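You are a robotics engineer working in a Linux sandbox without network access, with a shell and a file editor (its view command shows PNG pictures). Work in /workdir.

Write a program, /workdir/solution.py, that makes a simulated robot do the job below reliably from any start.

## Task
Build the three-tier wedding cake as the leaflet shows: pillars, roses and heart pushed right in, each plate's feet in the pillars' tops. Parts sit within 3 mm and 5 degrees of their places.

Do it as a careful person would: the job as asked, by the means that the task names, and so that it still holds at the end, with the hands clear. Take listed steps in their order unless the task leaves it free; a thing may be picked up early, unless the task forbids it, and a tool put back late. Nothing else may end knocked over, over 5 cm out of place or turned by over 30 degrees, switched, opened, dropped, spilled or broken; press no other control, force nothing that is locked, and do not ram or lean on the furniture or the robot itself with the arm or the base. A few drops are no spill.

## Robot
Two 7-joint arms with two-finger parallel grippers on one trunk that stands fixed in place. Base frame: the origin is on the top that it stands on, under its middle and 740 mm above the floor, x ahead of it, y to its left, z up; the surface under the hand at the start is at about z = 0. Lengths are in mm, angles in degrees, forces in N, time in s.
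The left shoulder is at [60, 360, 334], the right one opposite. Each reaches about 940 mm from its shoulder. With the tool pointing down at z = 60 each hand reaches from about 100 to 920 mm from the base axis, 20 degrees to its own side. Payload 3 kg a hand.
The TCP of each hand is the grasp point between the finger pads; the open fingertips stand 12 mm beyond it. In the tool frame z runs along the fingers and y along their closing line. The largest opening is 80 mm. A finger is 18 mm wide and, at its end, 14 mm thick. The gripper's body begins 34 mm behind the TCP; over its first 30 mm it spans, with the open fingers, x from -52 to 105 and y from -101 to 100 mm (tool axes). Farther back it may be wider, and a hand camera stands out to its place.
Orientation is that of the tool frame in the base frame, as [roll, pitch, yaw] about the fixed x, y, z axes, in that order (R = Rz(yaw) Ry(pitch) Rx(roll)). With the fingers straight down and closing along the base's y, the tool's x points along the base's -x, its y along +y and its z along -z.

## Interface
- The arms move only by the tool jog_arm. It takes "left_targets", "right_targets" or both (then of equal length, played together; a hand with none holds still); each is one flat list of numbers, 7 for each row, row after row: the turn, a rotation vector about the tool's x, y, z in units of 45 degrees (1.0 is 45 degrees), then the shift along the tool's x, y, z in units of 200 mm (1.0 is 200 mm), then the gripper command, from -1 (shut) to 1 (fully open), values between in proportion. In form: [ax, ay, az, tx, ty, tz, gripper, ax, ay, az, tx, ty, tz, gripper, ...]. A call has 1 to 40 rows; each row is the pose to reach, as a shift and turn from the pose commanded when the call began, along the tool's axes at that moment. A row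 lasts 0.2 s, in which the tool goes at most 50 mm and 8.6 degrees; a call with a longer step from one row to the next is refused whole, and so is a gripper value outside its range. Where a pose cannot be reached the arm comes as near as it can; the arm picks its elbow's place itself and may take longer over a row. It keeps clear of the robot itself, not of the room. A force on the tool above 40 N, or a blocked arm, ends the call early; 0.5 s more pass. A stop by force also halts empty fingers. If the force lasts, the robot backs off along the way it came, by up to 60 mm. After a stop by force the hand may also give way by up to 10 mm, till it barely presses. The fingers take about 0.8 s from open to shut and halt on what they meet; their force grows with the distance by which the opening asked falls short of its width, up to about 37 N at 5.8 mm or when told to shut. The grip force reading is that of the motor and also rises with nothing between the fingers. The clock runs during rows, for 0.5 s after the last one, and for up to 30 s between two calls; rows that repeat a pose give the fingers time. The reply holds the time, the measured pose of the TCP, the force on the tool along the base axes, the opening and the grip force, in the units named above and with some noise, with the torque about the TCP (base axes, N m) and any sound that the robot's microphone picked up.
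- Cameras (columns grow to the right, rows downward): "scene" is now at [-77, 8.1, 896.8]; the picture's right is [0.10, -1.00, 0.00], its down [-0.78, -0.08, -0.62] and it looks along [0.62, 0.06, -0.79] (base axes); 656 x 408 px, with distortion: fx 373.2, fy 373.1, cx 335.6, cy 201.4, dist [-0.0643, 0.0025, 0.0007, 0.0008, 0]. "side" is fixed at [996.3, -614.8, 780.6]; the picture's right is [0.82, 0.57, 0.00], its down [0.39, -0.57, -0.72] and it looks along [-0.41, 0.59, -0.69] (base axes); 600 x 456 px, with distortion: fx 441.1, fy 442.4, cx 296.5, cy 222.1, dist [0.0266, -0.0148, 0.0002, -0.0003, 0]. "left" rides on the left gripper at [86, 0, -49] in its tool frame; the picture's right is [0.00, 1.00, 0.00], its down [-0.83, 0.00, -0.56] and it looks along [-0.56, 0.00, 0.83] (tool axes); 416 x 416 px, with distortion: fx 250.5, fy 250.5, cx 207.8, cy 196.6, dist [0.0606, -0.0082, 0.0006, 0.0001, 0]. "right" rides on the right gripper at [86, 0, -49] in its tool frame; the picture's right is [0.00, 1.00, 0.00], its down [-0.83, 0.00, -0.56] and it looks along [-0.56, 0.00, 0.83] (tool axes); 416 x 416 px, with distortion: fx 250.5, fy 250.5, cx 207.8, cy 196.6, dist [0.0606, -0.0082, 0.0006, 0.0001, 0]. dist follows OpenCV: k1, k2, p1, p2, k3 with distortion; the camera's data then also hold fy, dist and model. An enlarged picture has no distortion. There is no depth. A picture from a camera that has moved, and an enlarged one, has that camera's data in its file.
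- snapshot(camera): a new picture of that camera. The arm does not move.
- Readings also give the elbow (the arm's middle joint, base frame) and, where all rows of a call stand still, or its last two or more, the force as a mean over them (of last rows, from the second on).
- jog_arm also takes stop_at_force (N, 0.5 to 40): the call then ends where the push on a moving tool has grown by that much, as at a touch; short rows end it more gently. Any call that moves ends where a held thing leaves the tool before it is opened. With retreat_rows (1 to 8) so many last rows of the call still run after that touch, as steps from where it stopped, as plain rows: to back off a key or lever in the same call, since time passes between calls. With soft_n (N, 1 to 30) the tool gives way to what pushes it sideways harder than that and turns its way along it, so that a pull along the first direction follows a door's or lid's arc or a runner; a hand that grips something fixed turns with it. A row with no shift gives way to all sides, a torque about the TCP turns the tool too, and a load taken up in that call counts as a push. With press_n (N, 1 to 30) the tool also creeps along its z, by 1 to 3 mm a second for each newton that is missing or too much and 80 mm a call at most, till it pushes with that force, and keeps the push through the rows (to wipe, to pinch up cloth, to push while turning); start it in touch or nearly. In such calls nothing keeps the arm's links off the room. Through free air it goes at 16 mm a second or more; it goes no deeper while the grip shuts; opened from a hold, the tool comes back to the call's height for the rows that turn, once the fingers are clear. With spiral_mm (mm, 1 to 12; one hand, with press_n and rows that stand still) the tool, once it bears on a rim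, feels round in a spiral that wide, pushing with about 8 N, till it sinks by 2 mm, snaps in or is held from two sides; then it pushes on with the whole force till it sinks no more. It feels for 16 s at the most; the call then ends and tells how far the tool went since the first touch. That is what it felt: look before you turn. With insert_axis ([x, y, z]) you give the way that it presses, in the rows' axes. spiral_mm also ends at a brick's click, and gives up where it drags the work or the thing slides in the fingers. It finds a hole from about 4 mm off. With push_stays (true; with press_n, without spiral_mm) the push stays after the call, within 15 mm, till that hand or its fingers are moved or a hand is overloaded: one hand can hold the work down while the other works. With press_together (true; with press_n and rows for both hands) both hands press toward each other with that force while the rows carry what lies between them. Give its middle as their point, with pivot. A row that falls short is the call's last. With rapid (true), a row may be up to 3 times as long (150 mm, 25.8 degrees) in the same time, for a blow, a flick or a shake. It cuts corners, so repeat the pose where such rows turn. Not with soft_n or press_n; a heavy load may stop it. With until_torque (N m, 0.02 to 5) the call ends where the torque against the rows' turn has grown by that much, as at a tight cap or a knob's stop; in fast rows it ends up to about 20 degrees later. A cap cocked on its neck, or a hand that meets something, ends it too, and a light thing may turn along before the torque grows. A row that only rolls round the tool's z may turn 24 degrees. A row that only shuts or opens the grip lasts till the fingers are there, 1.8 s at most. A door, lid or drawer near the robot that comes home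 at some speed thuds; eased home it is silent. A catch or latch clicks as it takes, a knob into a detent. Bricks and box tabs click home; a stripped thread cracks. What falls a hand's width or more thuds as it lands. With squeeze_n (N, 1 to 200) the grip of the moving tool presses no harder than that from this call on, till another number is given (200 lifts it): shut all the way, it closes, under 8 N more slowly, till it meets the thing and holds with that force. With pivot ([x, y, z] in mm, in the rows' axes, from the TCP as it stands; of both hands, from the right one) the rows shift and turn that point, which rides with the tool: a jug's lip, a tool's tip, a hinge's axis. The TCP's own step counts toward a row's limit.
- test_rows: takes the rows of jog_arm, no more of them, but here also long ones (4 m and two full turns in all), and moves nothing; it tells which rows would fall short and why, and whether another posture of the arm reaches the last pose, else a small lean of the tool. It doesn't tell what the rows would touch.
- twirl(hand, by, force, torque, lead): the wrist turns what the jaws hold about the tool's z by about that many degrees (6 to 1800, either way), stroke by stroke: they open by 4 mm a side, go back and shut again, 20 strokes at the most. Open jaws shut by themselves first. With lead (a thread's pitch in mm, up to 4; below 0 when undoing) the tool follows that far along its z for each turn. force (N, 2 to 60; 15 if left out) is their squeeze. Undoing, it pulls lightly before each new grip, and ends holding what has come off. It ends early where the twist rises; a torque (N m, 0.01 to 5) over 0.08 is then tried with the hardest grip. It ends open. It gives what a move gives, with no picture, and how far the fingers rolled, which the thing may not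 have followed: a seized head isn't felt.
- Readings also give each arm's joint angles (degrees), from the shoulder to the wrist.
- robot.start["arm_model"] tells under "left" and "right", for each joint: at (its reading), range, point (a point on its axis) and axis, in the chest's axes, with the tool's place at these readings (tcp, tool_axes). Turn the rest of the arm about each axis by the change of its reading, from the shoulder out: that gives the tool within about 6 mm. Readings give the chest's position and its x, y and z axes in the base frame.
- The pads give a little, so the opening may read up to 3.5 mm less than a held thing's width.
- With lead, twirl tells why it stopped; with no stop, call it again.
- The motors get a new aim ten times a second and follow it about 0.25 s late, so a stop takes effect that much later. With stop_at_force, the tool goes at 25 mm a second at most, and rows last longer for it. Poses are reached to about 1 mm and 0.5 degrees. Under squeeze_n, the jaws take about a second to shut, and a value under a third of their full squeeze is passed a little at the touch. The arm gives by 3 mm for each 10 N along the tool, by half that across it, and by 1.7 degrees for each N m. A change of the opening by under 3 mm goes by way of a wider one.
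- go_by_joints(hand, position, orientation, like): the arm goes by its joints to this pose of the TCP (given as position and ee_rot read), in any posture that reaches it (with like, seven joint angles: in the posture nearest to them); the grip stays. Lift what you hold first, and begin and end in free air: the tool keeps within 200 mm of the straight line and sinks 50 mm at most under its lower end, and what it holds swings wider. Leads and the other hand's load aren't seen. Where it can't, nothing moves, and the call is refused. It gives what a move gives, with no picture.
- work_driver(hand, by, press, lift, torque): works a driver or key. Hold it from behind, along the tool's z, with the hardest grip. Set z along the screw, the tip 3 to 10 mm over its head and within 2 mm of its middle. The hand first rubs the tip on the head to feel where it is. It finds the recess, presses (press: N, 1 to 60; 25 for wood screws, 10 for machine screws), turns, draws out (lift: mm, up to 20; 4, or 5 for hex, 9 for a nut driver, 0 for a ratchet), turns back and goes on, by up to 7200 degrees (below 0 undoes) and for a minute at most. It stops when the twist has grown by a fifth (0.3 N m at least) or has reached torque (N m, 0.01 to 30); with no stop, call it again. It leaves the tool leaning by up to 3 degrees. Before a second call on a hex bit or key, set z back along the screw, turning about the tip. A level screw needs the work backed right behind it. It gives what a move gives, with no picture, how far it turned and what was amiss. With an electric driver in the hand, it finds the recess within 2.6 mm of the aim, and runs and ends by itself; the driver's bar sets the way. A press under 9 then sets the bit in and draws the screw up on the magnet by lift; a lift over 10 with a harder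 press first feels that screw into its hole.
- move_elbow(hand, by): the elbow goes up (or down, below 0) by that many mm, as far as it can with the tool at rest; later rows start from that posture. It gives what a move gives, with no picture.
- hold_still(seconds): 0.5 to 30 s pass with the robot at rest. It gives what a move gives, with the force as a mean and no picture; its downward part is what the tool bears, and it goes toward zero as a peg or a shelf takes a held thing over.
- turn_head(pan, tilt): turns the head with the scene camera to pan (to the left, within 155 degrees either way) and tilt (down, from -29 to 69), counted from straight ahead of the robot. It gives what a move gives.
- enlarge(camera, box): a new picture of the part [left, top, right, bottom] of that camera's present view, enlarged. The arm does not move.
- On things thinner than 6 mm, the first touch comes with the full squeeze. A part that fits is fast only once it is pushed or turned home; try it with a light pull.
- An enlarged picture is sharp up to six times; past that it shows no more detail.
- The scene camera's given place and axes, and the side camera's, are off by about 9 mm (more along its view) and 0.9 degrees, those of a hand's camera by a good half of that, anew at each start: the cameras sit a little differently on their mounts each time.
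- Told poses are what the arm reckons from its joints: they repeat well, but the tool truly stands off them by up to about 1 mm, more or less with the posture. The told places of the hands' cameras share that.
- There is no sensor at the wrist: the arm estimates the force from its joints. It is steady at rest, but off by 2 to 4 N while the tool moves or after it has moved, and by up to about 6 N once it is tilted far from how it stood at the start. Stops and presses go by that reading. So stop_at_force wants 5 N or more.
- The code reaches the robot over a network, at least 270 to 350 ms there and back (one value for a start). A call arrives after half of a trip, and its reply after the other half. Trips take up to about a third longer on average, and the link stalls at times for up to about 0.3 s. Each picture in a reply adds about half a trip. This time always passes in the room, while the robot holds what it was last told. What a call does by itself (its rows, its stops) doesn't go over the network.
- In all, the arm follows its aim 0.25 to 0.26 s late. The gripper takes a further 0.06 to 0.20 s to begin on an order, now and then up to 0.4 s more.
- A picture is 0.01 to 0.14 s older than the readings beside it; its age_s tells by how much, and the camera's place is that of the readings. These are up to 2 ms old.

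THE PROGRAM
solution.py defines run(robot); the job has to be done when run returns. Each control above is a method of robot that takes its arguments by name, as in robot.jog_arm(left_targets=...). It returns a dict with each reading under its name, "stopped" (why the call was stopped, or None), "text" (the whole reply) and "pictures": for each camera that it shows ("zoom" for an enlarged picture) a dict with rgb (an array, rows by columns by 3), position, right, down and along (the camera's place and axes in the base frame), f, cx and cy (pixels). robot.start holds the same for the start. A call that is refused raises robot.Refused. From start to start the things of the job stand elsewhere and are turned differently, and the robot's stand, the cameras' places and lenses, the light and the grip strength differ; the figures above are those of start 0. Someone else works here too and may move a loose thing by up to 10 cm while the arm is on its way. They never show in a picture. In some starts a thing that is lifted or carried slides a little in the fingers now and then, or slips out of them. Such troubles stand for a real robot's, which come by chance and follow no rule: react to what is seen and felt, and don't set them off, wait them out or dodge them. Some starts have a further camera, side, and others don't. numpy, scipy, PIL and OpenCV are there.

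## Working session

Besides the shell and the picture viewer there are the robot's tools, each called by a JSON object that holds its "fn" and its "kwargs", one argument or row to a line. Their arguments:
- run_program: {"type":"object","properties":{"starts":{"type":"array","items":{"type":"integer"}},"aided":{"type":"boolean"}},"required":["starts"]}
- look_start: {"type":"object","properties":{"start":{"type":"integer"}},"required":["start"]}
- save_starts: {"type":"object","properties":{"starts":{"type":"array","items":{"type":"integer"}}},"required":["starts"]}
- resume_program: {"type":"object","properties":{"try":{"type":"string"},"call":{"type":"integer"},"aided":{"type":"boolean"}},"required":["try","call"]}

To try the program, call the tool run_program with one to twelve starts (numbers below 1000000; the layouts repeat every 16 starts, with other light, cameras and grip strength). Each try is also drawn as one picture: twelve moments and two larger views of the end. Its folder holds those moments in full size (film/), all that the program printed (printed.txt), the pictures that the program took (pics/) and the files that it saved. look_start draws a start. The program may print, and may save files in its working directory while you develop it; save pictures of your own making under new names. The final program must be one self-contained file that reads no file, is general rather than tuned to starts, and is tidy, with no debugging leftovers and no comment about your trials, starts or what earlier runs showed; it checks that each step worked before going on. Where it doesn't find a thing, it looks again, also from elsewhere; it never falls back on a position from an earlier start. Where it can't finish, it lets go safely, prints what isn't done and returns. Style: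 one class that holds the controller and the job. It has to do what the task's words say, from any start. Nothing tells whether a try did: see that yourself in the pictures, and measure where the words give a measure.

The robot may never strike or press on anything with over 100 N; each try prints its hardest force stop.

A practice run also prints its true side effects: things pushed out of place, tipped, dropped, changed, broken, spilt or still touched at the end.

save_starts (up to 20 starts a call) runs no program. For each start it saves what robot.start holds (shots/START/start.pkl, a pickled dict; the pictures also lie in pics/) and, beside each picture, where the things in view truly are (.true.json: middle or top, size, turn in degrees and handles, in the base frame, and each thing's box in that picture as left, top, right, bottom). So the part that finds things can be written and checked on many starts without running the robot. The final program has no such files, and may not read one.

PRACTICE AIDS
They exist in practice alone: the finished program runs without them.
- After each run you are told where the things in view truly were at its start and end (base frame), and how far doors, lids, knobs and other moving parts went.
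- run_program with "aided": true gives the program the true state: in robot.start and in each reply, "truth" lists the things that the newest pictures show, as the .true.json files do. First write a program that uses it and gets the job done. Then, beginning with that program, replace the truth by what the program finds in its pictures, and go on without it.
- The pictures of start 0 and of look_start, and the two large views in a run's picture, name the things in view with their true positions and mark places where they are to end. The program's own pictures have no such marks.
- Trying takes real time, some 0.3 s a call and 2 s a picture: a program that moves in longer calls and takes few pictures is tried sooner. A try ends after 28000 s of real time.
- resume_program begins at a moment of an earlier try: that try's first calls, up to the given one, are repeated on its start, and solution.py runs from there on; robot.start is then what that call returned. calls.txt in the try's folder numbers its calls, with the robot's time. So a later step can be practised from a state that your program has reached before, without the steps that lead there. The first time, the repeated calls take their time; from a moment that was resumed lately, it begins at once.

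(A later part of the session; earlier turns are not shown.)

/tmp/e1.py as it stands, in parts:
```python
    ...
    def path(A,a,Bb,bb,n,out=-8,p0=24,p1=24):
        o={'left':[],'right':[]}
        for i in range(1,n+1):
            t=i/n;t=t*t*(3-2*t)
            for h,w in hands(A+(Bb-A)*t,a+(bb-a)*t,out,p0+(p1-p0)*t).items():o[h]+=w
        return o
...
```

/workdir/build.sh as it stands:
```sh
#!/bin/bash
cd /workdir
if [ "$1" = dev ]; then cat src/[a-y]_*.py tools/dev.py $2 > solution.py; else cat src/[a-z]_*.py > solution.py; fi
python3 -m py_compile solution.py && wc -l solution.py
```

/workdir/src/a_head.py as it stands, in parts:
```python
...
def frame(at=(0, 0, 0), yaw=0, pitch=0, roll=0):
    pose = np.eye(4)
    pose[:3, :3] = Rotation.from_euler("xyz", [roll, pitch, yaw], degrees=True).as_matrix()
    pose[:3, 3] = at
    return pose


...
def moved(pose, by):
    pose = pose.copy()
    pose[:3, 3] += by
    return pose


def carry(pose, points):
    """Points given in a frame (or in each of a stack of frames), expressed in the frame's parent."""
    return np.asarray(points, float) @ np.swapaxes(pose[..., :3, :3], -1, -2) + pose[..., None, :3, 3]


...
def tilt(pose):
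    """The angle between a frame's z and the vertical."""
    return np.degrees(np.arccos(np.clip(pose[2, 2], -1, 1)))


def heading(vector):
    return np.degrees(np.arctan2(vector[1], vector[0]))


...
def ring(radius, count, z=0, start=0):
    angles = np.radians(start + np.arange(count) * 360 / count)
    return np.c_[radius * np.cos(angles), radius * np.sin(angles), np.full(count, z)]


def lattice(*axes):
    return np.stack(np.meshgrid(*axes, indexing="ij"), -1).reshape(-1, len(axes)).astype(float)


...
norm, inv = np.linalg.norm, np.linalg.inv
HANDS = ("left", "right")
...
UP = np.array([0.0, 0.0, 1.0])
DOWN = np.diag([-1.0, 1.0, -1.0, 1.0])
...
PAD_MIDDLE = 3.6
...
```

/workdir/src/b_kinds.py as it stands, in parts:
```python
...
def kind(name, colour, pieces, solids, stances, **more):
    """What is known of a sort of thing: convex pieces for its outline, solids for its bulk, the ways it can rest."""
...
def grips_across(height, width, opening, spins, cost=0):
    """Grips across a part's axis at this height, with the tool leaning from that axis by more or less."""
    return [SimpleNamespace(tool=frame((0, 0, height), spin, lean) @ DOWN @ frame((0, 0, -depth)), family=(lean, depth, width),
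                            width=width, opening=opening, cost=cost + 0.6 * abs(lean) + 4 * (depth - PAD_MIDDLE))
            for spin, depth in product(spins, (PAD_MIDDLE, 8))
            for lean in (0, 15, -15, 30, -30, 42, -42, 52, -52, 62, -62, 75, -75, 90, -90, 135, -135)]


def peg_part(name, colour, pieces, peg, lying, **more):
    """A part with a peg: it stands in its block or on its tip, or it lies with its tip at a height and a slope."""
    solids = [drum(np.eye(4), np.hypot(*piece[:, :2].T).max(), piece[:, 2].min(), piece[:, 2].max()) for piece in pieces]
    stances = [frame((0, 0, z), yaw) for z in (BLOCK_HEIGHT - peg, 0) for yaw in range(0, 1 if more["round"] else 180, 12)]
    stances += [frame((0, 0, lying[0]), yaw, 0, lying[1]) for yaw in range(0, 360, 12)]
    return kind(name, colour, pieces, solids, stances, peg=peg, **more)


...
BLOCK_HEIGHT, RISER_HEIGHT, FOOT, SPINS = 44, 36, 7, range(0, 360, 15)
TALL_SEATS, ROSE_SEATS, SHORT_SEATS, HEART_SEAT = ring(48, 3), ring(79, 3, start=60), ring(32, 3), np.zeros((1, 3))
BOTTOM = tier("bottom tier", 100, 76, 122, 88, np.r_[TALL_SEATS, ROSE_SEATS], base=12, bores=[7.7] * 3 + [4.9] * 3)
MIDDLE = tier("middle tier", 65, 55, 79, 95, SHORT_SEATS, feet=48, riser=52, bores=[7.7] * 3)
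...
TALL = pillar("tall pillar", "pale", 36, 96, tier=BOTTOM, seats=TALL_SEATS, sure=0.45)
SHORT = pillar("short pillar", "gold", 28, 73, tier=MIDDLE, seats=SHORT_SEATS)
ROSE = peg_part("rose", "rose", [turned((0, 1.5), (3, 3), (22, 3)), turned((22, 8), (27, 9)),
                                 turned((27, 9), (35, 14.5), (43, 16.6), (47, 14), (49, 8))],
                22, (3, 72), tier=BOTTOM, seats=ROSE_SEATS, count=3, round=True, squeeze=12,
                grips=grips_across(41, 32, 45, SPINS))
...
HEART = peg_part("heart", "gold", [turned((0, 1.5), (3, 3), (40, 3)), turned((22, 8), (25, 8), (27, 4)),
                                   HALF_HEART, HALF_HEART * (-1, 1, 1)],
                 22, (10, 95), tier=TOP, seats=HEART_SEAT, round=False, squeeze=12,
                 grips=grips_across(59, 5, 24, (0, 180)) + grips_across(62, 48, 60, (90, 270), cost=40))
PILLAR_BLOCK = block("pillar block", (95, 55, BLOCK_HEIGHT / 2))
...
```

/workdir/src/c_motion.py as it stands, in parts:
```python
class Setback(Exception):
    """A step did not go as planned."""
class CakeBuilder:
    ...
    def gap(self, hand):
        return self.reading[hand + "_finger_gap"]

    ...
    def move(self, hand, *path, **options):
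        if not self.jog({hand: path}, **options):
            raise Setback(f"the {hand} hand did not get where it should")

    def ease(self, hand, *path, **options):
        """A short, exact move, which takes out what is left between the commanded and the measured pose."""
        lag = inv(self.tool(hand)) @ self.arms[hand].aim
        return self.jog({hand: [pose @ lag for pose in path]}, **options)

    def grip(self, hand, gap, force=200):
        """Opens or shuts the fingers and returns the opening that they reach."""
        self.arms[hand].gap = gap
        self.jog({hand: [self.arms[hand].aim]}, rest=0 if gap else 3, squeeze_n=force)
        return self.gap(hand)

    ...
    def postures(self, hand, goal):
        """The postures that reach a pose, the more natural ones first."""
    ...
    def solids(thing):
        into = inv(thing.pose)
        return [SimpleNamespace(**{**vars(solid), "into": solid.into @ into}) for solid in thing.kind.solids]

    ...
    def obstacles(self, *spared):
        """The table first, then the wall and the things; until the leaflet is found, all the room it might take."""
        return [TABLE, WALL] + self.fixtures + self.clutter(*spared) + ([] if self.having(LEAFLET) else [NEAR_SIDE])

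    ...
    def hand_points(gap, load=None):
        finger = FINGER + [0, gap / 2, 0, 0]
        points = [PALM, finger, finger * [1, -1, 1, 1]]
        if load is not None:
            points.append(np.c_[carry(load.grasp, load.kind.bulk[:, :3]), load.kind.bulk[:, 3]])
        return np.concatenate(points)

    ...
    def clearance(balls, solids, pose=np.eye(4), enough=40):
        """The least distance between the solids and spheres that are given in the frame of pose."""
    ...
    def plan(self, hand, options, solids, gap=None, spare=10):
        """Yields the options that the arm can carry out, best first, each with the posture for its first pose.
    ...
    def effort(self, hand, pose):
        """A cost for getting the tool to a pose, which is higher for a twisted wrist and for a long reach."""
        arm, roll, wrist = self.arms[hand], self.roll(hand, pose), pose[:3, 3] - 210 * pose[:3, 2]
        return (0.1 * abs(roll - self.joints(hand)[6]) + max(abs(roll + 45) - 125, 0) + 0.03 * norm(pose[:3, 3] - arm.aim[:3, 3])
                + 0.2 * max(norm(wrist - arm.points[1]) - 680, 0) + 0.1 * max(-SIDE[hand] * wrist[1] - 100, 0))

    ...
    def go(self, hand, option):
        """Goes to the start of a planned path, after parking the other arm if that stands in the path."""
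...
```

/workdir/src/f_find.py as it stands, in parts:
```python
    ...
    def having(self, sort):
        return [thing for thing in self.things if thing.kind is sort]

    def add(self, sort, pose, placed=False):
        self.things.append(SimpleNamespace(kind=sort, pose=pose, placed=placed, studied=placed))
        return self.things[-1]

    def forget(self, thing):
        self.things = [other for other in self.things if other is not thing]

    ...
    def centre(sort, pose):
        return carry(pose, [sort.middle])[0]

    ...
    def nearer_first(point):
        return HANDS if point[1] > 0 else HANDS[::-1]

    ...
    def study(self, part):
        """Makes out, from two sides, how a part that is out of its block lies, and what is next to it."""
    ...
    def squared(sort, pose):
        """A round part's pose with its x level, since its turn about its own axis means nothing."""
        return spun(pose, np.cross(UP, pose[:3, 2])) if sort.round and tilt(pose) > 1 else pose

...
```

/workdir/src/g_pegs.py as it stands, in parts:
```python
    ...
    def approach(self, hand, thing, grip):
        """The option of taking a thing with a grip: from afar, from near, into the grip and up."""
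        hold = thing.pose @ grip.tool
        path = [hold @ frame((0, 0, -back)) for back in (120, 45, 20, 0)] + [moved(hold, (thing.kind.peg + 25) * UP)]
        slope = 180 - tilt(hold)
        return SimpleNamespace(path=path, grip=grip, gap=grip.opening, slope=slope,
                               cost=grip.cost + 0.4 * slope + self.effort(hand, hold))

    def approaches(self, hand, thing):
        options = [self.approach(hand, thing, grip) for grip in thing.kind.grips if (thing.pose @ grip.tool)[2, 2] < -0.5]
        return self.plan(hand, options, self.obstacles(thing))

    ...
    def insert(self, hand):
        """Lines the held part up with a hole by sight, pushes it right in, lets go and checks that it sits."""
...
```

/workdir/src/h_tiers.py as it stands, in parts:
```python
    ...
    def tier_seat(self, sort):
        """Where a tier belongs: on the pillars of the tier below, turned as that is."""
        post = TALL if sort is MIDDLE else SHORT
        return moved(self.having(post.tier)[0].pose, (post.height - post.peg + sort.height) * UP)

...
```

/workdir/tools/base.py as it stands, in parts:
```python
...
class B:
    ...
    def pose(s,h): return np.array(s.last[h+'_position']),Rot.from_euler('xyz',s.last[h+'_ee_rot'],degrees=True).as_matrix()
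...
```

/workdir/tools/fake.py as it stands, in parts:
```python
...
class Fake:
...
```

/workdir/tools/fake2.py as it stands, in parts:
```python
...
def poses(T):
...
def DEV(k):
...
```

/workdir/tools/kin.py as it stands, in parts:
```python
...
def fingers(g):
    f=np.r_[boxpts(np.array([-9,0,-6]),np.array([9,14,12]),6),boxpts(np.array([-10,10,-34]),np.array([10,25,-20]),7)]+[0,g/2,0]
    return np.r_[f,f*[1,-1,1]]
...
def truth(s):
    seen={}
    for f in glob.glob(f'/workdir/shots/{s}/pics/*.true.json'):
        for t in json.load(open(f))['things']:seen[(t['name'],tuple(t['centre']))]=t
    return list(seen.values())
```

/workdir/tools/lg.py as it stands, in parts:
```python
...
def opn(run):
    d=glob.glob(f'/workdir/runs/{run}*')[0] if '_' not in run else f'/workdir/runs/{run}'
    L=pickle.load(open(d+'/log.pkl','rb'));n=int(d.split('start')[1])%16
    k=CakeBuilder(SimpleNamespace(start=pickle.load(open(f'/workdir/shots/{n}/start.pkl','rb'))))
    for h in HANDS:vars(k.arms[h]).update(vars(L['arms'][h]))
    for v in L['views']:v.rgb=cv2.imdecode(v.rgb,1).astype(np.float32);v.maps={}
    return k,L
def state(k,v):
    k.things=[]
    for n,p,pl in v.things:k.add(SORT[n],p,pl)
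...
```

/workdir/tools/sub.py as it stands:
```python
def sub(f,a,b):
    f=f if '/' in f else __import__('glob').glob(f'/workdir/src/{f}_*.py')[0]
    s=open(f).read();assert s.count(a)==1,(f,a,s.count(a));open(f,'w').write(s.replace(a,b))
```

```bash
cd /workdir && ./build.sh dev && ls tools runs && cat tools/fake.py && sed -n 1,200p tools/lg.py && grep -n "def truth" -A12 tools/kin.py; nproc; free -g
```

```text
1601 solution.py
runs:
002_start0
003_start6
004_start6
005_start6
006_start6
007_start6
008_start6
009_start6
010_start6
011_start0
011_start14
011_start8
012_start0
012_start14
012_start20
012_start31
012_start8
013_start14
014_start0
014_start20
014_start24
014_start26
015_start6
016_start0
016_start1
017_start0
018_start0
019_start1
019_start14
019_start3
019_start8

tools:
base.py
dev.py
e2.py
fake.py
fake2.py
kin.py
lg.py
lib.py
mkresume.py
mont.py
off.py
sub.py
sum.sh
"""kinematic stand-in for the robot, to shake out bugs before a real try"""
import pickle,sys,numpy as np,runpy
from scipy.spatial.transform import Rotation as Rot
sys.path.insert(0,'/workdir/tools')
from kin import truth
class Fake:
    class Refused(Exception):pass
    def __init__(s,n,M):
        s.M=M;s.start=pickle.load(open(f'/workdir/shots/{n}/start.pkl','rb'));s.start['truth']=truth(n);s.r=dict(s.start);s.k=M['CakeBuilder'](s);s.cmd={h:s.k.tool(h) for h in('left','right')};s.n=0
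    def put(s,h,P,q=None):
        q=s.k.inverse(h,P,np.array(s.r[h+'_joint angles'] if q is None else q,float))
        if q is None:print('   fake: row falls short',h,P[:3,3].round());return
        s.cmd[h]=P;s.r[h+'_joint angles']=q.tolist();s.r[h+'_position']=P[:3,3].tolist();s.r[h+'_ee_rot']=Rot.from_matrix(P[:3,:3]).as_euler('xyz',degrees=True).tolist()
    def jog_arm(s,**k):
        s.r=dict(s.r);s.n+=1
        for h in('left','right'):
            if h+'_targets' in k:
                R=np.array(k[h+'_targets']).reshape(-1,7);assert len(R)<=40;P0=s.cmd[h];last=P0
                for r in R:
                    P=P0@s.M['twist'](np.r_[r[3:6]*200,r[:3]*45]);d,a=s.M['apart'](last,P);assert d<50 and a<8.6,(d,a);last=P;s.put(h,P)
                s.r[h+'_finger_gap']=(r[6]+1)*40
        s.r['time_s']+=0.9+0.2*len(R);return s.r
    def go_by_joints(s,hand,position,orientation,like):
        s.r=dict(s.r);print('   fake: go_by_joints',hand,np.round(s.r[hand+'_joint angles']),np.round(like));s.put(hand,s.M['frame'](position,*orientation[::-1]),like);s.r['time_s']+=3;return s.r
    def enlarge(s,camera,box):
        C=s.cmd[camera]@s.k.arms[camera].mount;c=s.start['pictures'][camera];z=416/(box[2]-box[0])
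        return dict(pictures=dict(zoom=dict(rgb=np.full((416,416,3),100,np.uint8),position=C[:3,3],right=C[:3,0],down=C[:3,1],along=C[:3,2],f=c['f']*z,cx=(c['cx']-box[0])*z,cy=(c['cy']-box[1])*z)))
if __name__=='__main__':
    M=runpy.run_path('/workdir/solution.py');M['run'](Fake(int(sys.argv[1]),M))
"""dev logs: from lg import *; k,L=opn('015_start6')"""
from off import *
SORT={s.name:s for s in KINDS}
def opn(run):
    d=glob.glob(f'/workdir/runs/{run}*')[0] if '_' not in run else f'/workdir/runs/{run}'
    L=pickle.load(open(d+'/log.pkl','rb'));n=int(d.split('start')[1])%16
    k=CakeBuilder(SimpleNamespace(start=pickle.load(open(f'/workdir/shots/{n}/start.pkl','rb'))))
    for h in HANDS:vars(k.arms[h]).update(vars(L['arms'][h]))
    for v in L['views']:v.rgb=cv2.imdecode(v.rgb,1).astype(np.float32);v.maps={}
    return k,L
def state(k,v):
    k.things=[]
    for n,p,pl in v.things:k.add(SORT[n],p,pl)
def over(k,v,items=(),label='',z=1.0,flip=False):
    im=cv2.resize(v.rgb.astype(np.uint8)[:,:,::-1],None,fx=z,fy=z,interpolation=cv2.INTER_AREA if z<1 else cv2.INTER_CUBIC)
    for sort,pose in items:
        p,n=k.outline(v,sort,pose,[])
        for x,y in (k.project(v,carry(pose,p))+0.5)*z-0.5 if len(p) else []:im[int(round(y)),int(round(x))]=(0,255,0)
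    if flip:im=im[::-1,::-1].copy()
    cv2.putText(im,str(label),(4,14),0,0.45,(0,255,255));return im
def pics(k,L,ids,z=0.75,cols=4,flip=True):mont([over(k,L['views'][i],(),i,z,flip) for i in ids],'/tmp/m.png',cols)
def fits(k,L,ids,z=1.0,cols=4):
    ims=[]
    for i in ids:
        f=L['fits'][i]
        for j,vp in zip(f['views'],f['vp']):
            v=L['views'][j];v.pose=vp;ims.append(over(k,v,[(SORT[f['sort']],f['pose'])],'f%d v%d q%.2f'%(i,j,f['q']),z,True))
    mont(ims,'/tmp/m.png',cols)
55:def truth(s):
56-    seen={}
57-    for f in glob.glob(f'/workdir/shots/{s}/pics/*.true.json'):
58-        for t in json.load(open(f))['things']:seen[(t['name'],tuple(t['centre']))]=t
59-    return list(seen.values())
2
               total        used        free      shared  buff/cache   available
Mem:               3           0           3           0           0           3
Swap:              0           0           0
```

```bash
cd /workdir && cat > /tmp/t8.py <<'E'
from lg import *
import time
k,L=opn('019_start8')
v=L['views'][-1];state(k,v)
for t in k.things:print(t.kind.name,t.pose[:3,3].round(),round(tilt(t.pose)),t.placed)
print([(n,p[:3,3].round()) for n,p,pl in L['things'] if 'short' in n])
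E
PYTHONPATH=$PYTHONPATH:tools python3 /tmp/t8.py; grep -n "SETBACK\|ADD short" runs/019_start8/trace.txt | cut -c1-150; cat > /tmp/lying.py <<'E'
import sys;sys.path.insert(0,'tools')
from kin import truth
for n in range(16):
    T=truth(n)
    print(n,[(t['name'][:12],t['centre'],t['tilt'],t['yaw']) for t in T if ('pillar' in t['name'] and 'block' not in t['name'] and (t['tilt']>5 or t['centre'][2]<45)) or 'bottom' in t['name']])
E
python3 /tmp/lying.py
```

```text
bottom tier [615. 100.  88.] 0 True
leaflet [ 286. -122.    0.] 0 False
top tier [ 513. -113.   85.] 0 False
pillar block [ 715. -157.   22.] 0 False
flower block [726. 399.  22.] 0 False
heart [732. 495.  22.] 0 False
rose [694. 100.  66.] 0 True
rose [575.  32.  66.] 0 True
rose [576. 169.  66.] 0 True
tall pillar [639. 142.  52.] 0 True
tall pillar [639.  59.  52.] 0 True
tall pillar [567. 100.  52.] 0 True
middle tier [616. 101. 207.] 0 True
short pillar [632. 129. 179.] 0 True
short pillar [632.  73. 179.] 0 True
short pillar [725. -12.  14.] 92 False
[('short pillar', array([632., 129., 179.])), ('short pillar', array([632.,  73., 179.]))]
51:78/97 #37 ADD short pillar [ 736.2 -293.2   -0. ] t0.0 y0.0 
54:78/99 #38 ADD short pillar [ 744.6 -165.3   16. ] t0.0 y0.0 
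57:78/100 #39 ADD short pillar [725.5 -11.7  13.8] t91.5 y77.1 
105:102/134 #54 ADD short pillar [ 736.1 -293.5    0.2] t0.0 y0.0 
118:114/148 #59 ADD short pillar [724.9 -12.2  12.6] t89.9 y76.9 
437:472/665 #244 ADD short pillar [631.6 128.6 179. ] t0.0 y14.9 placed
471:509/725 #265 ADD short pillar [631.6  73.2 179. ] t0.0 y29.9 placed
472:509/725 #265 SETBACK the short pillar cannot be reached
480:519/741 #270 ADD short pillar [724.1 -12.   12.8] t89.9 y77.1 
494:534/760 #275 ADD short pillar [724.8 -12.2  13.4] t91.4 y76.3 
495:534/761 #275 SETBACK the short pillar cannot be reached
503:548/778 #279 ADD short pillar [725.3 -11.3  13.8] t91.5 y76.6 
515:571/804 #284 ADD short pillar [724.6 -12.4  12.6] t91.4 y76.2 
516:571/805 #284 SETBACK the short pillar cannot be reached
525:582/818 #289 ADD short pillar [725.4 -11.4  14. ] t91.8 y76.6 
537:604/842 #294 ADD short pillar [724.8 -12.5  12.9] t91.3 y76.2 
538:604/842 #294 SETBACK the short pillar cannot be reached
546:613/854 #298 ADD short pillar [725.3 -11.3  13.9] t91.6 y76.6 
559:633/874 #303 ADD short pillar [724.8 -12.3  13. ] t91.2 y76.3 
560:633/875 #303 SETBACK the short pillar cannot be reached
569:649/893 #308 ADD short pillar [725.2 -11.5  14. ] t91.8 y76.7 
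581:673/915 #313 ADD short pillar [724.9 -12.2  13.8] t91.7 y76.4 
582:673/916 #313 SETBACK the short pillar cannot be reached
590:682/927 #317 ADD short pillar [725.2 -11.5  14. ] t91.8 y76.6 
602:704/951 #322 ADD short pillar [724.8 -12.6  12.8] t91.6 y76.4 
603:704/952 #322 SETBACK the short pillar cannot be reached
611:713/964 #326 ADD short pillar [725.3 -11.5  13.9] t91.6 y76.6 
623:736/990 #331 ADD short pillar [725.1 -12.4  13.4] t91.5 y76.5 
624:736/990 #331 SETBACK the short pillar cannot be reached
633:746/1004 #336 ADD short pillar [725.2 -11.5  13.8] t91.6 y76.8 
645:769/1029 #341 ADD short pillar [724.7 -12.6  12.8] t91.6 y76.3 
646:769/1030 #341 SETBACK the short pillar cannot be reached
654:778/1041 #345 ADD short pillar [725.2 -11.6  13.9] t91.6 y76.6 
667:800/1065 #350 ADD short pillar [724.7 -12.7  12.7] t91.2 y76.1 
668:800/1065 #350 SETBACK the short pillar cannot be reached
669:800/1065 #350 SETBACK the short pillar cannot be reached
0 [('tall white p', [733.0, -332.0, 13.0], 91, -105.0), ('short gold p', [807.0, -311.0, 37.0], 0, -36.0), ('bottom cake ', [615.0, 100.0, 44.0], 0, 90.0)]
1 [('bottom cake ', [615.0, 50.0, 44.0], 0, 90.0)]
2 [('tall white p', [750.0, -355.0, 13.0], 91, 62.0), ('bottom cake ', [615.0, 50.0, 44.0], 0, 90.0)]
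3 [('short gold p', [692.0, -113.0, 37.0], 0, 119.0), ('bottom cake ', [615.0, 50.0, 44.0], 0, 90.0)]
4 [('tall white p', [738.0, -289.0, 13.0], 91, 91.0), ('short gold p', [787.0, -323.0, 37.0], 0, 114.0), ('bottom cake ', [615.0, 100.0, 44.0], 0, 90.0)]
5 [('bottom cake ', [615.0, 50.0, 44.0], 0, 90.0)]
6 [('bottom cake ', [615.0, 50.0, 44.0], 0, 90.0)]
7 [('short gold p', [735.0, -102.0, 37.0], 0, -166.0), ('bottom cake ', [615.0, 50.0, 44.0], 0, 90.0)]
8 [('short gold p', [736.0, -294.0, 37.0], 0, 123.0), ('short gold p', [734.0, 23.0, 13.0], 91, 161.0), ('bottom cake ', [615.0, 100.0, 44.0], 0, 90.0)]
9 [('bottom cake ', [615.0, 150.0, 44.0], 0, 90.0)]
10 [('tall white p', [667.0, -140.0, 13.0], 91, -73.0), ('short gold p', [731.0, -117.0, 37.0], 0, 156.0)]
11 [('bottom cake ', [615.0, 50.0, 44.0], 0, 90.0)]
12 [('short gold p', [720.0, -384.0, 37.0], 0, -70.0), ('bottom cake ', [615.0, 0.0, 44.0], 0, 90.0)]
13 [('bottom cake ', [615.0, 0.0, 44.0], 0, 90.0)]
14 [('short gold p', [747.0, -372.0, 13.0], 93, -25.0), ('tall white p', [580.0, -130.0, 13.0], 92, -138.0), ('short gold p', [677.0, -78.0, 18.0], 67, -164.0)]
15 [('short gold p', [750.0, -407.0, 13.0], 91, -6.0), ('bottom cake ', [615.0, 50.0, 44.0], 0, 90.0)]
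```

```bash
cd /workdir && cat > /tmp/t8.py <<'E'
from lg import *
import time
k,L=opn('019_start8')
v=L['views'][-1];state(k,v)
part=k.things[-1]
print([(t.kind.name,heading(t.pose[:3,0])) for t in k.things if 'block' in t.kind.name])
def diag(part):
  for hand in HANDS:
    sol=k.obstacles(part)
    for g in part.kind.grips:
        if (part.pose@g.tool)[2,2]>=-0.5:continue
        o=k.approach(hand,part,g);pts=k.hand_points(g.opening)
        tb=min(k.clearance(pts,sol[:1],p) for p in o.path);ob=[k.clearance(pts,sol[1:],p) for p in o.path]
        if tb>-2 and min(ob)>-8:
            print(hand,g.family,'slope %.0f'%o.slope,'xdir %.0f'%heading(o.path[3][:3,0]),'table %.1f'%tb,np.round(ob,1),[len(list(k.postures(hand,p))) for p in o.path])
diag(part)
print('without middle')
k.things=[t for t in k.things if t.kind is not MIDDLE and not(t.placed and t.kind.peg)]
diag(part)
E
PYTHONPATH=$PYTHONPATH:tools python3 /tmp/t8.py
```

```text
[('pillar block', np.float64(76.2810965774354)), ('flower block', np.float64(87.15528171895535))]
left None slope 33 xdir 166 table 11.8 [40.  25.4  9.   2.1 10.9] [0, 0, 0, 0, 0]
left None slope 48 xdir 165 table 8.7 [40.  20.3  2.1 -5.  30.8] [0, 0, 0, 0, 0]
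right None slope 33 xdir 166 table 11.8 [40.  25.4  9.   2.1 10.9] [0, 0, 0, 0, 0]
right None slope 48 xdir 165 table 8.7 [40.  20.3  2.1 -5.  30.8] [0, 0, 0, 0, 0]
without middle
left None slope 18 xdir 166 table 14.7 [40.  39.  26.   7.1 24.9] [0, 0, 0, 0, 0]
left None slope 33 xdir 166 table 11.8 [40.  39.6 18.7  2.1 27.8] [0, 0, 0, 0, 0]
left None slope 48 xdir 165 table 8.7 [40.  20.3  2.1 -5.  30.8] [0, 0, 0, 0, 0]
right None slope 18 xdir 166 table 14.7 [40.  39.  26.   7.1 24.9] [0, 0, 0, 0, 0]
right None slope 33 xdir 166 table 11.8 [40.  39.6 18.7  2.1 27.8] [0, 0, 0, 0, 0]
right None slope 48 xdir 165 table 8.7 [40.  20.3  2.1 -5.  30.8] [0, 0, 0, 0, 0]
```

```bash
cd /workdir && cat tools/sub.py && cat > /tmp/ed.py <<'E'
from sub import sub
sub('b','''def grips_across(height, width, opening, spins, cost=0):
    """Grips across a part's axis at this height, with the tool leaning from that axis by more or less."""
    return [SimpleNamespace(tool=frame((0, 0, height), spin, lean) @ DOWN @ frame((0, 0, -depth)), family=(lean, depth, width),
                            width=width, opening=opening, cost=cost + 0.6 * abs(lean) + 4 * (depth - PAD_MIDDLE))
            for spin, depth in product(spins, (PAD_MIDDLE, 8))
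            for lean in (0, 15, -15, 30, -30, 42, -42, 52, -52, 62, -62, 75, -75, 90, -90, 135, -135)]
''','''def grips_across(height, width, opening, spins, leans=(0, 15, 30, 42, 52, 62, 75, 90), cost=0, final=True):
    """Grips across a part's axis at this height, with the tool leaning from that axis by more or less.

    The part can be put in with the grips that have a family; those of one family differ only by a turn about it.
    """
    return [SimpleNamespace(tool=frame((0, 0, height), spin, lean) @ DOWN @ frame((0, 0, -depth)), width=width,
                            opening=opening, family=(lean, depth, width) if final else None,
                            cost=cost + 0.6 * min(abs(lean), 90) + 4 * (depth - PAD_MIDDLE))
            for spin, depth, lean in product(spins, (PAD_MIDDLE, 8), sorted({*leans, *np.negative(leans)}))]
''')
sub('b','''    lengthwise = [SimpleNamespace(tool=frame((0, 0, (peg + height) / 2), spin, 0, 90) @ frame((0, 0, -20)), family=None,
                                  width=height - peg, opening=height - peg + 12, cost=90) for spin in SPINS]
    return peg_part(name, colour, pieces, peg, (13.5, 91), faces=[ring(4.6, 20, height)], height=height, count=3,
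                    round=True, grips=grips_across(height - 23, 17.5, 33, SPINS) + lengthwise, squeeze=12, **more)
''','''    grips = grips_across(height - 23, 17.5, 33, SPINS)
    grips += grips_across(height - 23, 17.5, 33, SPINS, (105, 120, 135), final=False)
    grips += grips_across(peg - 14, 11.8, 26, SPINS, (45, 60, 75, 90, 105, 120, 135), cost=20, final=False)
    grips += [SimpleNamespace(tool=frame((0, 0, (peg + height) / 2), spin, 0, roll) @ frame((0, 0, -19.5)), family=None,
                              width=height - peg, opening=height - peg + 11, cost=110)
              for spin, roll in product(range(0, 360, 5), (90, -90))]
    return peg_part(name, colour, pieces, peg, (13.5, 91), faces=[ring(4.6, 20, height)], height=height, count=3,
                    round=True, grips=grips, squeeze=12, **more)
''')
sub('g','''        path = [hold @ frame((0, 0, -back)) for back in (120, 45, 20, 0)] + [moved(hold, (thing.kind.peg + 25) * UP)]
''','''        path = [moved(hold @ frame((0, 0, -back)), rise * UP)
                for back, rise in ((45, 75), (45, 0), (20, 0), (0, 0), (0, thing.kind.peg + 25))]
''')
E
PYTHONPATH=$PYTHONPATH:tools python3 /tmp/ed.py && ./build.sh dev && cat > tools/randlie.py <<'E'
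"""how many randomly lying pillars can be gripped at all"""
import sys,pickle,time
sys.path.insert(0,'/workdir/tools')
from fake import Fake
from kin import truth
src=open('/workdir/tools/fake2.py').read().split('def DEV')[0]
exec(src)
rng=np.random.default_rng(int(sys.argv[1]));bad=0;n=0;cnt={}
for N in [0,1,2,3,4,5,6,7,8,9,11,12,13,15]*int(sys.argv[2]):
    k=CakeBuilder(Fake(N,M))
    for s,P in poses(truth(N)):
        if not s.peg or tilt(P)<5:k.add(s,P,s is BOTTOM)
    if not k.having(PILLAR_BLOCK):continue
    B=k.having(PILLAR_BLOCK)[0].pose[:3,3]
    for rep in range(3):
        s=(TALL,SHORT)[rng.integers(2)]
        while 1:
            c=B*(1,1,0)+np.r_[rng.uniform(-170,170),rng.uniform(-210,210),13]
            P=frame(c,rng.uniform(0,360),0,91)@frame((0,0,-s.height/2))
            cl=k.clearance(s.bulk*(1,1,1,0),k.obstacles()[1:],P)
            if cl>0 and c[0]<790 and (cl<3 or rep==0):break
        part=k.add(s,k.squared(s,P));t=time.time()
        o=next((o for h in k.nearer_first(c) for o in k.approaches(h,part)),None);n+=1
        key='none' if o is None else 'w%.0f'%o.grip.width;cnt[key]=cnt.get(key,0)+1
        if o is None:
            near=sorted([(k.clearance(s.bulk*(1,1,1,0),k.solids(t),P,99),t.kind.name) for t in k.things if t is not part and not t.kind.peg])[:2]
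            print(N,s.name,c.round(),round(heading(P[:3,2])),[(round(a),b) for a,b in near],'%.1fs'%(time.time()-t))
        k.forget(part)
print(n,cnt)
E
PYTHONPATH=$PYTHONPATH:tools python3 /tmp/t8.py | tail -12;  timeout 500 python3 tools/randlie.py 0 2
```

```text
def sub(f,a,b):
    f=f if '/' in f else __import__('glob').glob(f'/workdir/src/{f}_*.py')[0]
    s=open(f).read();assert s.count(a)==1,(f,a,s.count(a));open(f,'w').write(s.replace(a,b))
1609 solution.py
right None slope 23 xdir 166 table 13.3 [40.  40.  27.6  9.2 25.6] [0, 0, 0, 0, 0]
right None slope 28 xdir 166 table 12.3 [40.  40.  23.2  5.6 26.6] [0, 0, 0, 0, 0]
right None slope 33 xdir 166 table 11.3 [40.  39.2 18.3  1.6 27.5] [0, 0, 0, 0, 0]
right None slope 38 xdir 165 table 10.3 [40.  32.7 13.1 -2.1 28.5] [0, 0, 0, 0, 0]
right None slope 43 xdir 165 table 9.3 [40.  25.9  7.5 -2.3 29.4] [0, 0, 0, 0, 0]
right None slope 48 xdir 165 table 8.3 [40.  19.8  1.7 -5.4 30.5] [0, 0, 0, 0, 0]
right None slope 53 xdir 164 table 4.5 [40.  15.2 -2.1 -5.6 31.5] [0, 0, 0, 0, 0]
right None slope 13 xdir -14 table 15.2 [40.  34.3 14.3 -5.2 24. ] [0, 0, 0, 0, 0]
right None slope 18 xdir -14 table 14.3 [40.  38.9 18.5 -0.6 24.8] [0, 0, 0, 0, 0]
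right None slope 23 xdir -14 table 13.3 [40.  40.  24.3  6.6 25.6] [0, 0, 0, 0, 0]
right None slope 28 xdir -14 table 12.3 [40.  40.  23.2  5.6 26.6] [0, 0, 0, 0, 0]
right None slope 33 xdir -14 table 5.3 [40.  39.2 18.3  1.6 27.5] [0, 0, 0, 0, 0]
2 short pillar [ 652. -134.   13.] 41 [(2, 'pillar block'), (42, 'bottom tier')] 0.7s
3 tall pillar [ 637. -126.   13.] 39 [(3, 'pillar block'), (27, 'bottom tier')] 0.8s
8 tall pillar [ 643. -119.   13.] -128 [(1, 'pillar block'), (49, 'top tier')] 0.7s
8 tall pillar [679. -16.  13.] -158 [(1, 'bottom tier'), (28, 'pillar block')] 0.6s
11 tall pillar [ 581. -317.   13.] 108 [(12, 'top tier'), (37, 'pillar block')] 0.7s
11 tall pillar [ 787. -234.   13.] -42 [(3, 'pillar block'), (99, 'bottom tier')] 0.9s
2 tall pillar [ 787. -288.   13.] -155 [(1, 'pillar block'), (99, 'bottom tier')] 0.8s
3 short pillar [677. -89.  13.] -105 [(3, 'bottom tier'), (6, 'pillar block')] 0.7s
11 tall pillar [ 600. -232.   13.] -136 [(0, 'pillar block'), (10, 'top tier')] 0.7s
36 {'w18': 10, 'w12': 7, 'w45': 8, 'none': 9, 'w60': 2}
```

```bash
cd /workdir && PYTHONPATH=$PYTHONPATH:tools python3 /tmp/t8.py | grep -v "\[0, 0, 0, 0, 0\]" | cut -c1-150 | head -40; python3 - <<'E'
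import sys;sys.path.insert(0,'/workdir/tools')
from kin import truth
for n in (0,1,4,5):print(n,sorted(set(t['name'] for t in truth(n))))
E
```

```text
[('pillar block', np.float64(76.2810965774354)), ('flower block', np.float64(87.15528171895535))]
left None slope 13 xdir -14 table 15.2 [37.5 25.5 14.3 -5.2 16.6] [0, 0, 0, 3, 3]
without middle
left None slope 8 xdir 166 table 16.1 [40.  29.6 16.8 -2.9 23.2] [3, 3, 3, 3, 3]
left None slope 13 xdir 166 table 15.2 [40.  34.3 21.6  2.1 24. ] [0, 0, 0, 3, 3]
left None slope 13 xdir -14 table 15.2 [40.  34.3 14.3 -5.2 24. ] [0, 0, 0, 3, 3]
0 ['bottom cake tier', 'heart topper', 'middle cake tier', 'narrow wooden riser', 'pillar block', 'short gold pillar', 'sugar rose', 'tall white pillar', 'top cake tier', 'wedding cake leaflet']
1 ['bottom cake tier', 'flower block', 'heart topper', 'middle cake tier', 'short gold pillar', 'sugar rose', 'tall white pillar', 'top cake tier', 'wedding cake leaflet', 'wide wooden riser']
4 ['bottom cake tier', 'heart topper', 'middle cake tier', 'narrow wooden riser', 'short gold pillar', 'sugar rose', 'tall white pillar', 'top cake tier', 'wedding cake leaflet', 'wide wooden riser']
5 ['bottom cake tier', 'flower block', 'heart topper', 'middle cake tier', 'narrow wooden riser', 'short gold pillar', 'sugar rose', 'tall white pillar', 'top cake tier', 'wide wooden riser']
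```

```bash
cd /workdir
cat > /tmp/ed.py <<'E'
from sub import sub
sub('g','''    # ---------------------------------------------------------------- roses, pillars and the heart
''','''    def pushes(self, hand, part, way):
        """Yields the ways to push a lying part by a level vector with the shut fingers."""
        sort, along, options = part.kind, way / norm(way), []
        if abs(along @ part.pose[:3, 2]) > 0.5:
            points = carry(part.pose, [sort.length * (along @ part.pose[:3, 2] < 0) * UP])
        else:
            points = carry(part.pose, [10 * UP, (sort.length - 20) * UP]) - np.outer((6, sort.width / 2), along)
        leans = [frame()] + [frame((0, 0, 0), yaw, lean) @ frame(yaw=-yaw) for lean in (15, 30) for yaw in range(0, 360, 45)]
        for point, lean, yaw, rise in product(points, leans, range(0, 360, 30), (-4, 1)):
            turn = lean @ frame(yaw=heading(along) + yaw) @ DOWN
            tips = carry(turn, lattice((-9, 9), (-13.5, 13.5), [12.3]))
            middle = np.r_[tips.mean(0)[:2], tips[:, 2].min()]
            start = moved(turn, point + rise * UP - middle - along * (((tips - middle) @ along).max() + 3))
            end = moved(start, way + 3 * along)
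            path = [moved(start, 90 * UP), moved(start, 20 * UP), start, moved(start, way / 2), end, moved(end, 60 * UP)]
            options.append(SimpleNamespace(path=path, gap=0, cost=tilt(lean) + 3 * rise + self.effort(hand, start)))
        return self.plan(hand, options, self.obstacles(part), spare=4)

    def nudge(self, part):
        """Pushes a lying part that cannot be gripped to where it can be. Returns whether there was a way to."""
        start, solids = part.pose, self.obstacles(part)[1:]
        for length, turn in product((25, 45, 70), (0, 180, 90, 270)):
            way = carry(frame(yaw=heading(start[:3, 2]) + turn), [(length, 0, 0)])[0]
            rooms = [self.clearance(part.kind.bulk, solids, moved(start, way * share)) for share in (0, 0.3, 0.6, 1)]
            if min(rooms) < min(rooms[0], 0) - 2 or not self.over_table(self.centre(part.kind, start) + way, 45):
                continue
            for hand in self.nearer_first(start[:3, 3]):
                part.pose = moved(start, way)
                helps = any(self.approaches(hand, part))
                part.pose = start
                for option in self.pushes(hand, part, way) if helps else []:
                    self.arms[hand].gap = 0
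                    self.go(hand, option)
                    self.move(hand, option.path[1])
                    if self.ease(hand, option.path[2], step=3, stop_at_force=6):
                        self.ease(hand, option.path[4], step=1.5, stop_at_force=6)
                    self.move(hand, moved(self.arms[hand].aim, 60 * UP))
                    part.pose = moved(start, way)
                    self.study(part)
                    return True
        return False

    # ---------------------------------------------------------------- roses, pillars and the heart
''')
sub('g','''    def free_spots(self):
''','''    def over_table(self, point, radius):
        """Whether the table top reaches at least this far from a point on its far side and at its ends."""
        return point[0] + radius < 845 and abs(point[1] - 40) + radius < 600

    def free_spots(self):
''')
sub('g','''        self.forget(parts[0])
        raise Setback(f"the {sort.name} cannot be reached")
''','''        if any(self.nudge(part) for part in parts if tilt(part.pose) > 45):
            raise Setback(f"the {sort.name} had to be pushed into the open")
        self.forget(parts[0])
        raise Setback(f"the {sort.name} cannot be reached")
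''')
sub('c','''self.hand_points(getattr(option, "gap", gap or self.gap(hand)))''','''self.hand_points(getattr(option, "gap", gap or self.gap(hand)))''')
E
PYTHONPATH=$PYTHONPATH:tools python3 /tmp/ed.py && ./build.sh dev && cat > tools/randlie.py <<'E'
"""how many randomly lying pillars can be gripped or nudged"""
import sys,pickle,time
sys.path.insert(0,'/workdir/tools')
from fake import Fake
from kin import truth
src=open('/workdir/tools/fake2.py').read().split('def DEV')[0]
exec(src)
rng=np.random.default_rng(int(sys.argv[1]));cnt={}
class Done(Exception):pass
def stop(h,o):raise Done
for N in list(range(16))*int(sys.argv[2]):
    T=poses(truth(N))
    if not any(s is PILLAR_BLOCK for s,P in T) or not any(s is BOTTOM for s,P in T):continue
    for rep in range(4):
        k=CakeBuilder(Fake(N,M));s=(TALL,SHORT)[rng.integers(2)];k.go=stop
        for t,P in T:
            if t is HEART or (t is SHORT and s is TALL and tilt(P)<5) or not t.peg and not(t is MIDDLE and s is SHORT):k.add(t,P,t is BOTTOM)
        C=k.having(BOTTOM)[0].pose
        for r in ROSE_SEATS:k.add(ROSE,C@frame(r-22*UP),True)
        for r in TALL_SEATS[:2+(s is SHORT)]:k.add(TALL,C@frame(r-36*UP),True)
        if s is SHORT:k.add(MIDDLE,k.tier_seat(MIDDLE),True)
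        B=k.having(PILLAR_BLOCK)[0].pose[:3,3]
        while 1:
            c=B*(1,1,0)+np.r_[rng.uniform(-170,170),rng.uniform(-210,210),13]
            P=frame(c,rng.uniform(0,360),0,91)@frame((0,0,-s.height/2))
            cl=k.clearance(s.bulk*(1,1,1,0),k.obstacles()[1:],P)
            if cl>0 and c[0]<790 and cl<3:break
        part=k.add(s,k.squared(s,P));t=time.time()
        o=next((o for h in k.nearer_first(c) for o in k.approaches(h,part)),None)
        key='none' if o is None else 'w%.0f'%o.grip.width
        if o is None:
            try:k.nudge(part)
            except Done:key='nudge'
            near=sorted([(k.clearance(s.bulk*(1,1,1,0),k.solids(t),P,99),t.kind.name) for t in k.things if t is not part and not t.kind.peg])[:2]
            print(key,N,s.name,c.round(),round(heading(P[:3,2])),[(round(a),b) for a,b in near],'%.1fs'%(time.time()-t))
        cnt[key]=cnt.get(key,0)+1
print(cnt)
E
timeout 570 python3 tools/randlie.py 0 3
```

```text
1657 solution.py
none 2 tall pillar [717. -70.  13.] -12 [(0, 'bottom tier'), (15, 'pillar block')] 6.4s
none 2 tall pillar [659. -92.  13.] -175 [(2, 'pillar block'), (12, 'bottom tier')] 2.6s
none 3 tall pillar [ 708. -104.   13.] 162 [(2, 'pillar block'), (16, 'bottom tier')] 0.8s
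none 3 tall pillar [653. -78.  13.] 16 [(1, 'bottom tier'), (48, 'pillar block')] 7.7s
none 3 short pillar [ 634. -251.   13.] -42 [(0, 'pillar block'), (21, 'top tier')] 5.7s
nudge 9 tall pillar [ 784. -108.   13.] 142 [(1, 'pillar block'), (99, 'bottom tier')] 1.5s
none 9 tall pillar [ 777. -174.   13.] -58 [(2, 'pillar block'), (99, 'bottom tier')] 3.1s
none 11 tall pillar [ 593. -198.   13.] -152 [(1, 'pillar block'), (12, 'top tier')] 4.6s
none 11 short pillar [ 665. -132.   13.] -137 [(2, 'pillar block'), (49, 'bottom tier')] 6.5s
none 2 short pillar [ 668. -113.   13.] 100 [(0, 'pillar block'), (12, 'bottom tier')] 2.3s
nudge 2 tall pillar [ 787. -288.   13.] -155 [(1, 'pillar block'), (99, 'bottom tier')] 1.4s
none 3 tall pillar [557. -93.  13.] 14 [(2, 'bottom tier'), (61, 'pillar block')] 12.3s
none 3 tall pillar [ 594. -192.   13.] -9 [(1, 'pillar block'), (10, 'top tier')] 6.3s
none 8 tall pillar [546. -19.  13.] 169 [(1, 'bottom tier'), (41, 'top tier')] 11.0s
none 9 tall pillar [ 617. -208.   13.] 114 [(3, 'pillar block'), (32, 'top tier')] 17.3s
none 9 short pillar [557.   7.  13.] -146 [(2, 'bottom tier'), (32, 'top tier')] 3.7s
nudge 9 short pillar [657.  -6.  13.] -73 [(3, 'bottom tier'), (48, 'pillar block')] 3.3s
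nudge 2 tall pillar [ 622. -175.   13.] 121 [(2, 'pillar block'), (24, 'top tier')] 3.2s
none 2 short pillar [ 649. -151.   13.] 102 [(3, 'pillar block'), (45, 'bottom tier')] 3.1s
none 3 tall pillar [ 610. -218.   13.] -32 [(2, 'pillar block'), (11, 'top tier')] 5.6s
none 3 tall pillar [680. -70.  13.] 22 [(1, 'bottom tier'), (46, 'pillar block')] 7.9s
none 8 short pillar [714. -22.  13.] -133 [(0, 'pillar block'), (21, 'bottom tier')] 5.1s
none 8 short pillar [718.   9.  13.] 39 [(2, 'bottom tier'), (37, 'pillar block')] 9.7s
none 11 tall pillar [ 617. -320.   13.] -76 [(0, 'pillar block'), (17, 'top tier')] 10.4s
{'w12': 15, 'w18': 8, 'w60': 15, 'none': 20, 'w45': 10, 'nudge': 4}
```

```bash
cd /workdir && cp src/g_pegs.py /tmp/g_push.py && cat > /tmp/ed.py <<'E'
from sub import sub
sub('g','''        if abs(along @ part.pose[:3, 2]) > 0.5:
            points = carry(part.pose, [sort.length * (along @ part.pose[:3, 2] < 0) * UP])
        else:
            points = carry(part.pose, [10 * UP, (sort.length - 20) * UP]) - np.outer((6, sort.width / 2), along)
''','''        points = carry(part.pose, [(sort.peg+2) * UP, (sort.length - 4) * UP])
''')
sub('g','range(0, 360, 30), (-4, 1)):','range(0, 360, 30), (12,)):')
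sub('g',' - along * (((tips - middle) @ along).max() + 3))',')')
sub('g','product((25, 45, 70), (0, 180, 90, 270))','product((25, 50, 90,140), (0, 180, 90, 270,45,135,225,315))')
E
PYTHONPATH=$PYTHONPATH:tools python3 /tmp/ed.py && ./build.sh dev && timeout 570 python3 tools/randlie.py 0 3 | cut -c1-100; cp /tmp/g_push.py src/g_pegs.py
```

```text
1654 solution.py
nudge 2 tall pillar [717. -70.  13.] -12 [(0, 'bottom tier'), (15, 'pillar block')] 3.9s
nudge 2 tall pillar [659. -92.  13.] -175 [(2, 'pillar block'), (12, 'bottom tier')] 3.0s
none 3 tall pillar [ 708. -104.   13.] 162 [(2, 'pillar block'), (16, 'bottom tier')] 4.9s
none 3 tall pillar [653. -78.  13.] 16 [(1, 'bottom tier'), (48, 'pillar block')] 15.8s
nudge 3 short pillar [ 634. -251.   13.] -42 [(0, 'pillar block'), (21, 'top tier')] 3.0s
nudge 9 tall pillar [ 784. -108.   13.] 142 [(1, 'pillar block'), (99, 'bottom tier')] 1.7s
nudge 9 tall pillar [ 777. -174.   13.] -58 [(2, 'pillar block'), (99, 'bottom tier')] 1.8s
nudge 11 tall pillar [ 593. -198.   13.] -152 [(1, 'pillar block'), (12, 'top tier')] 7.6s
nudge 11 short pillar [ 665. -132.   13.] -137 [(2, 'pillar block'), (49, 'bottom tier')] 0.9s
nudge 2 short pillar [ 668. -113.   13.] 100 [(0, 'pillar block'), (12, 'bottom tier')] 3.8s
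nudge 2 tall pillar [ 787. -288.   13.] -155 [(1, 'pillar block'), (99, 'bottom tier')] 1.2s
nudge 3 tall pillar [557. -93.  13.] 14 [(2, 'bottom tier'), (61, 'pillar block')] 1.9s
none 3 tall pillar [ 594. -192.   13.] -9 [(1, 'pillar block'), (10, 'top tier')] 17.4s
none 8 tall pillar [546. -19.  13.] 169 [(1, 'bottom tier'), (41, 'top tier')] 19.8s
nudge 9 tall pillar [ 617. -208.   13.] 114 [(3, 'pillar block'), (32, 'top tier')] 1.4s
nudge 9 short pillar [557.   7.  13.] -146 [(2, 'bottom tier'), (32, 'top tier')] 9.5s
nudge 9 short pillar [657.  -6.  13.] -73 [(3, 'bottom tier'), (48, 'pillar block')] 1.1s
nudge 2 tall pillar [ 622. -175.   13.] 121 [(2, 'pillar block'), (24, 'top tier')] 1.1s
nudge 2 short pillar [ 649. -151.   13.] 102 [(3, 'pillar block'), (45, 'bottom tier')] 4.4s
nudge 3 tall pillar [ 610. -218.   13.] -32 [(2, 'pillar block'), (11, 'top tier')] 15.4s
none 3 tall pillar [680. -70.  13.] 22 [(1, 'bottom tier'), (46, 'pillar block')] 14.8s
nudge 8 short pillar [714. -22.  13.] -133 [(0, 'pillar block'), (21, 'bottom tier')] 1.9s
nudge 8 short pillar [718.   9.  13.] 39 [(2, 'bottom tier'), (37, 'pillar block')] 2.8s
nudge 11 tall pillar [ 617. -320.   13.] -76 [(0, 'pillar block'), (17, 'top tier')] 4.9s
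{'w12': 15, 'w18': 8, 'w60': 15, 'nudge': 19, 'w45': 10, 'none': 5}
```

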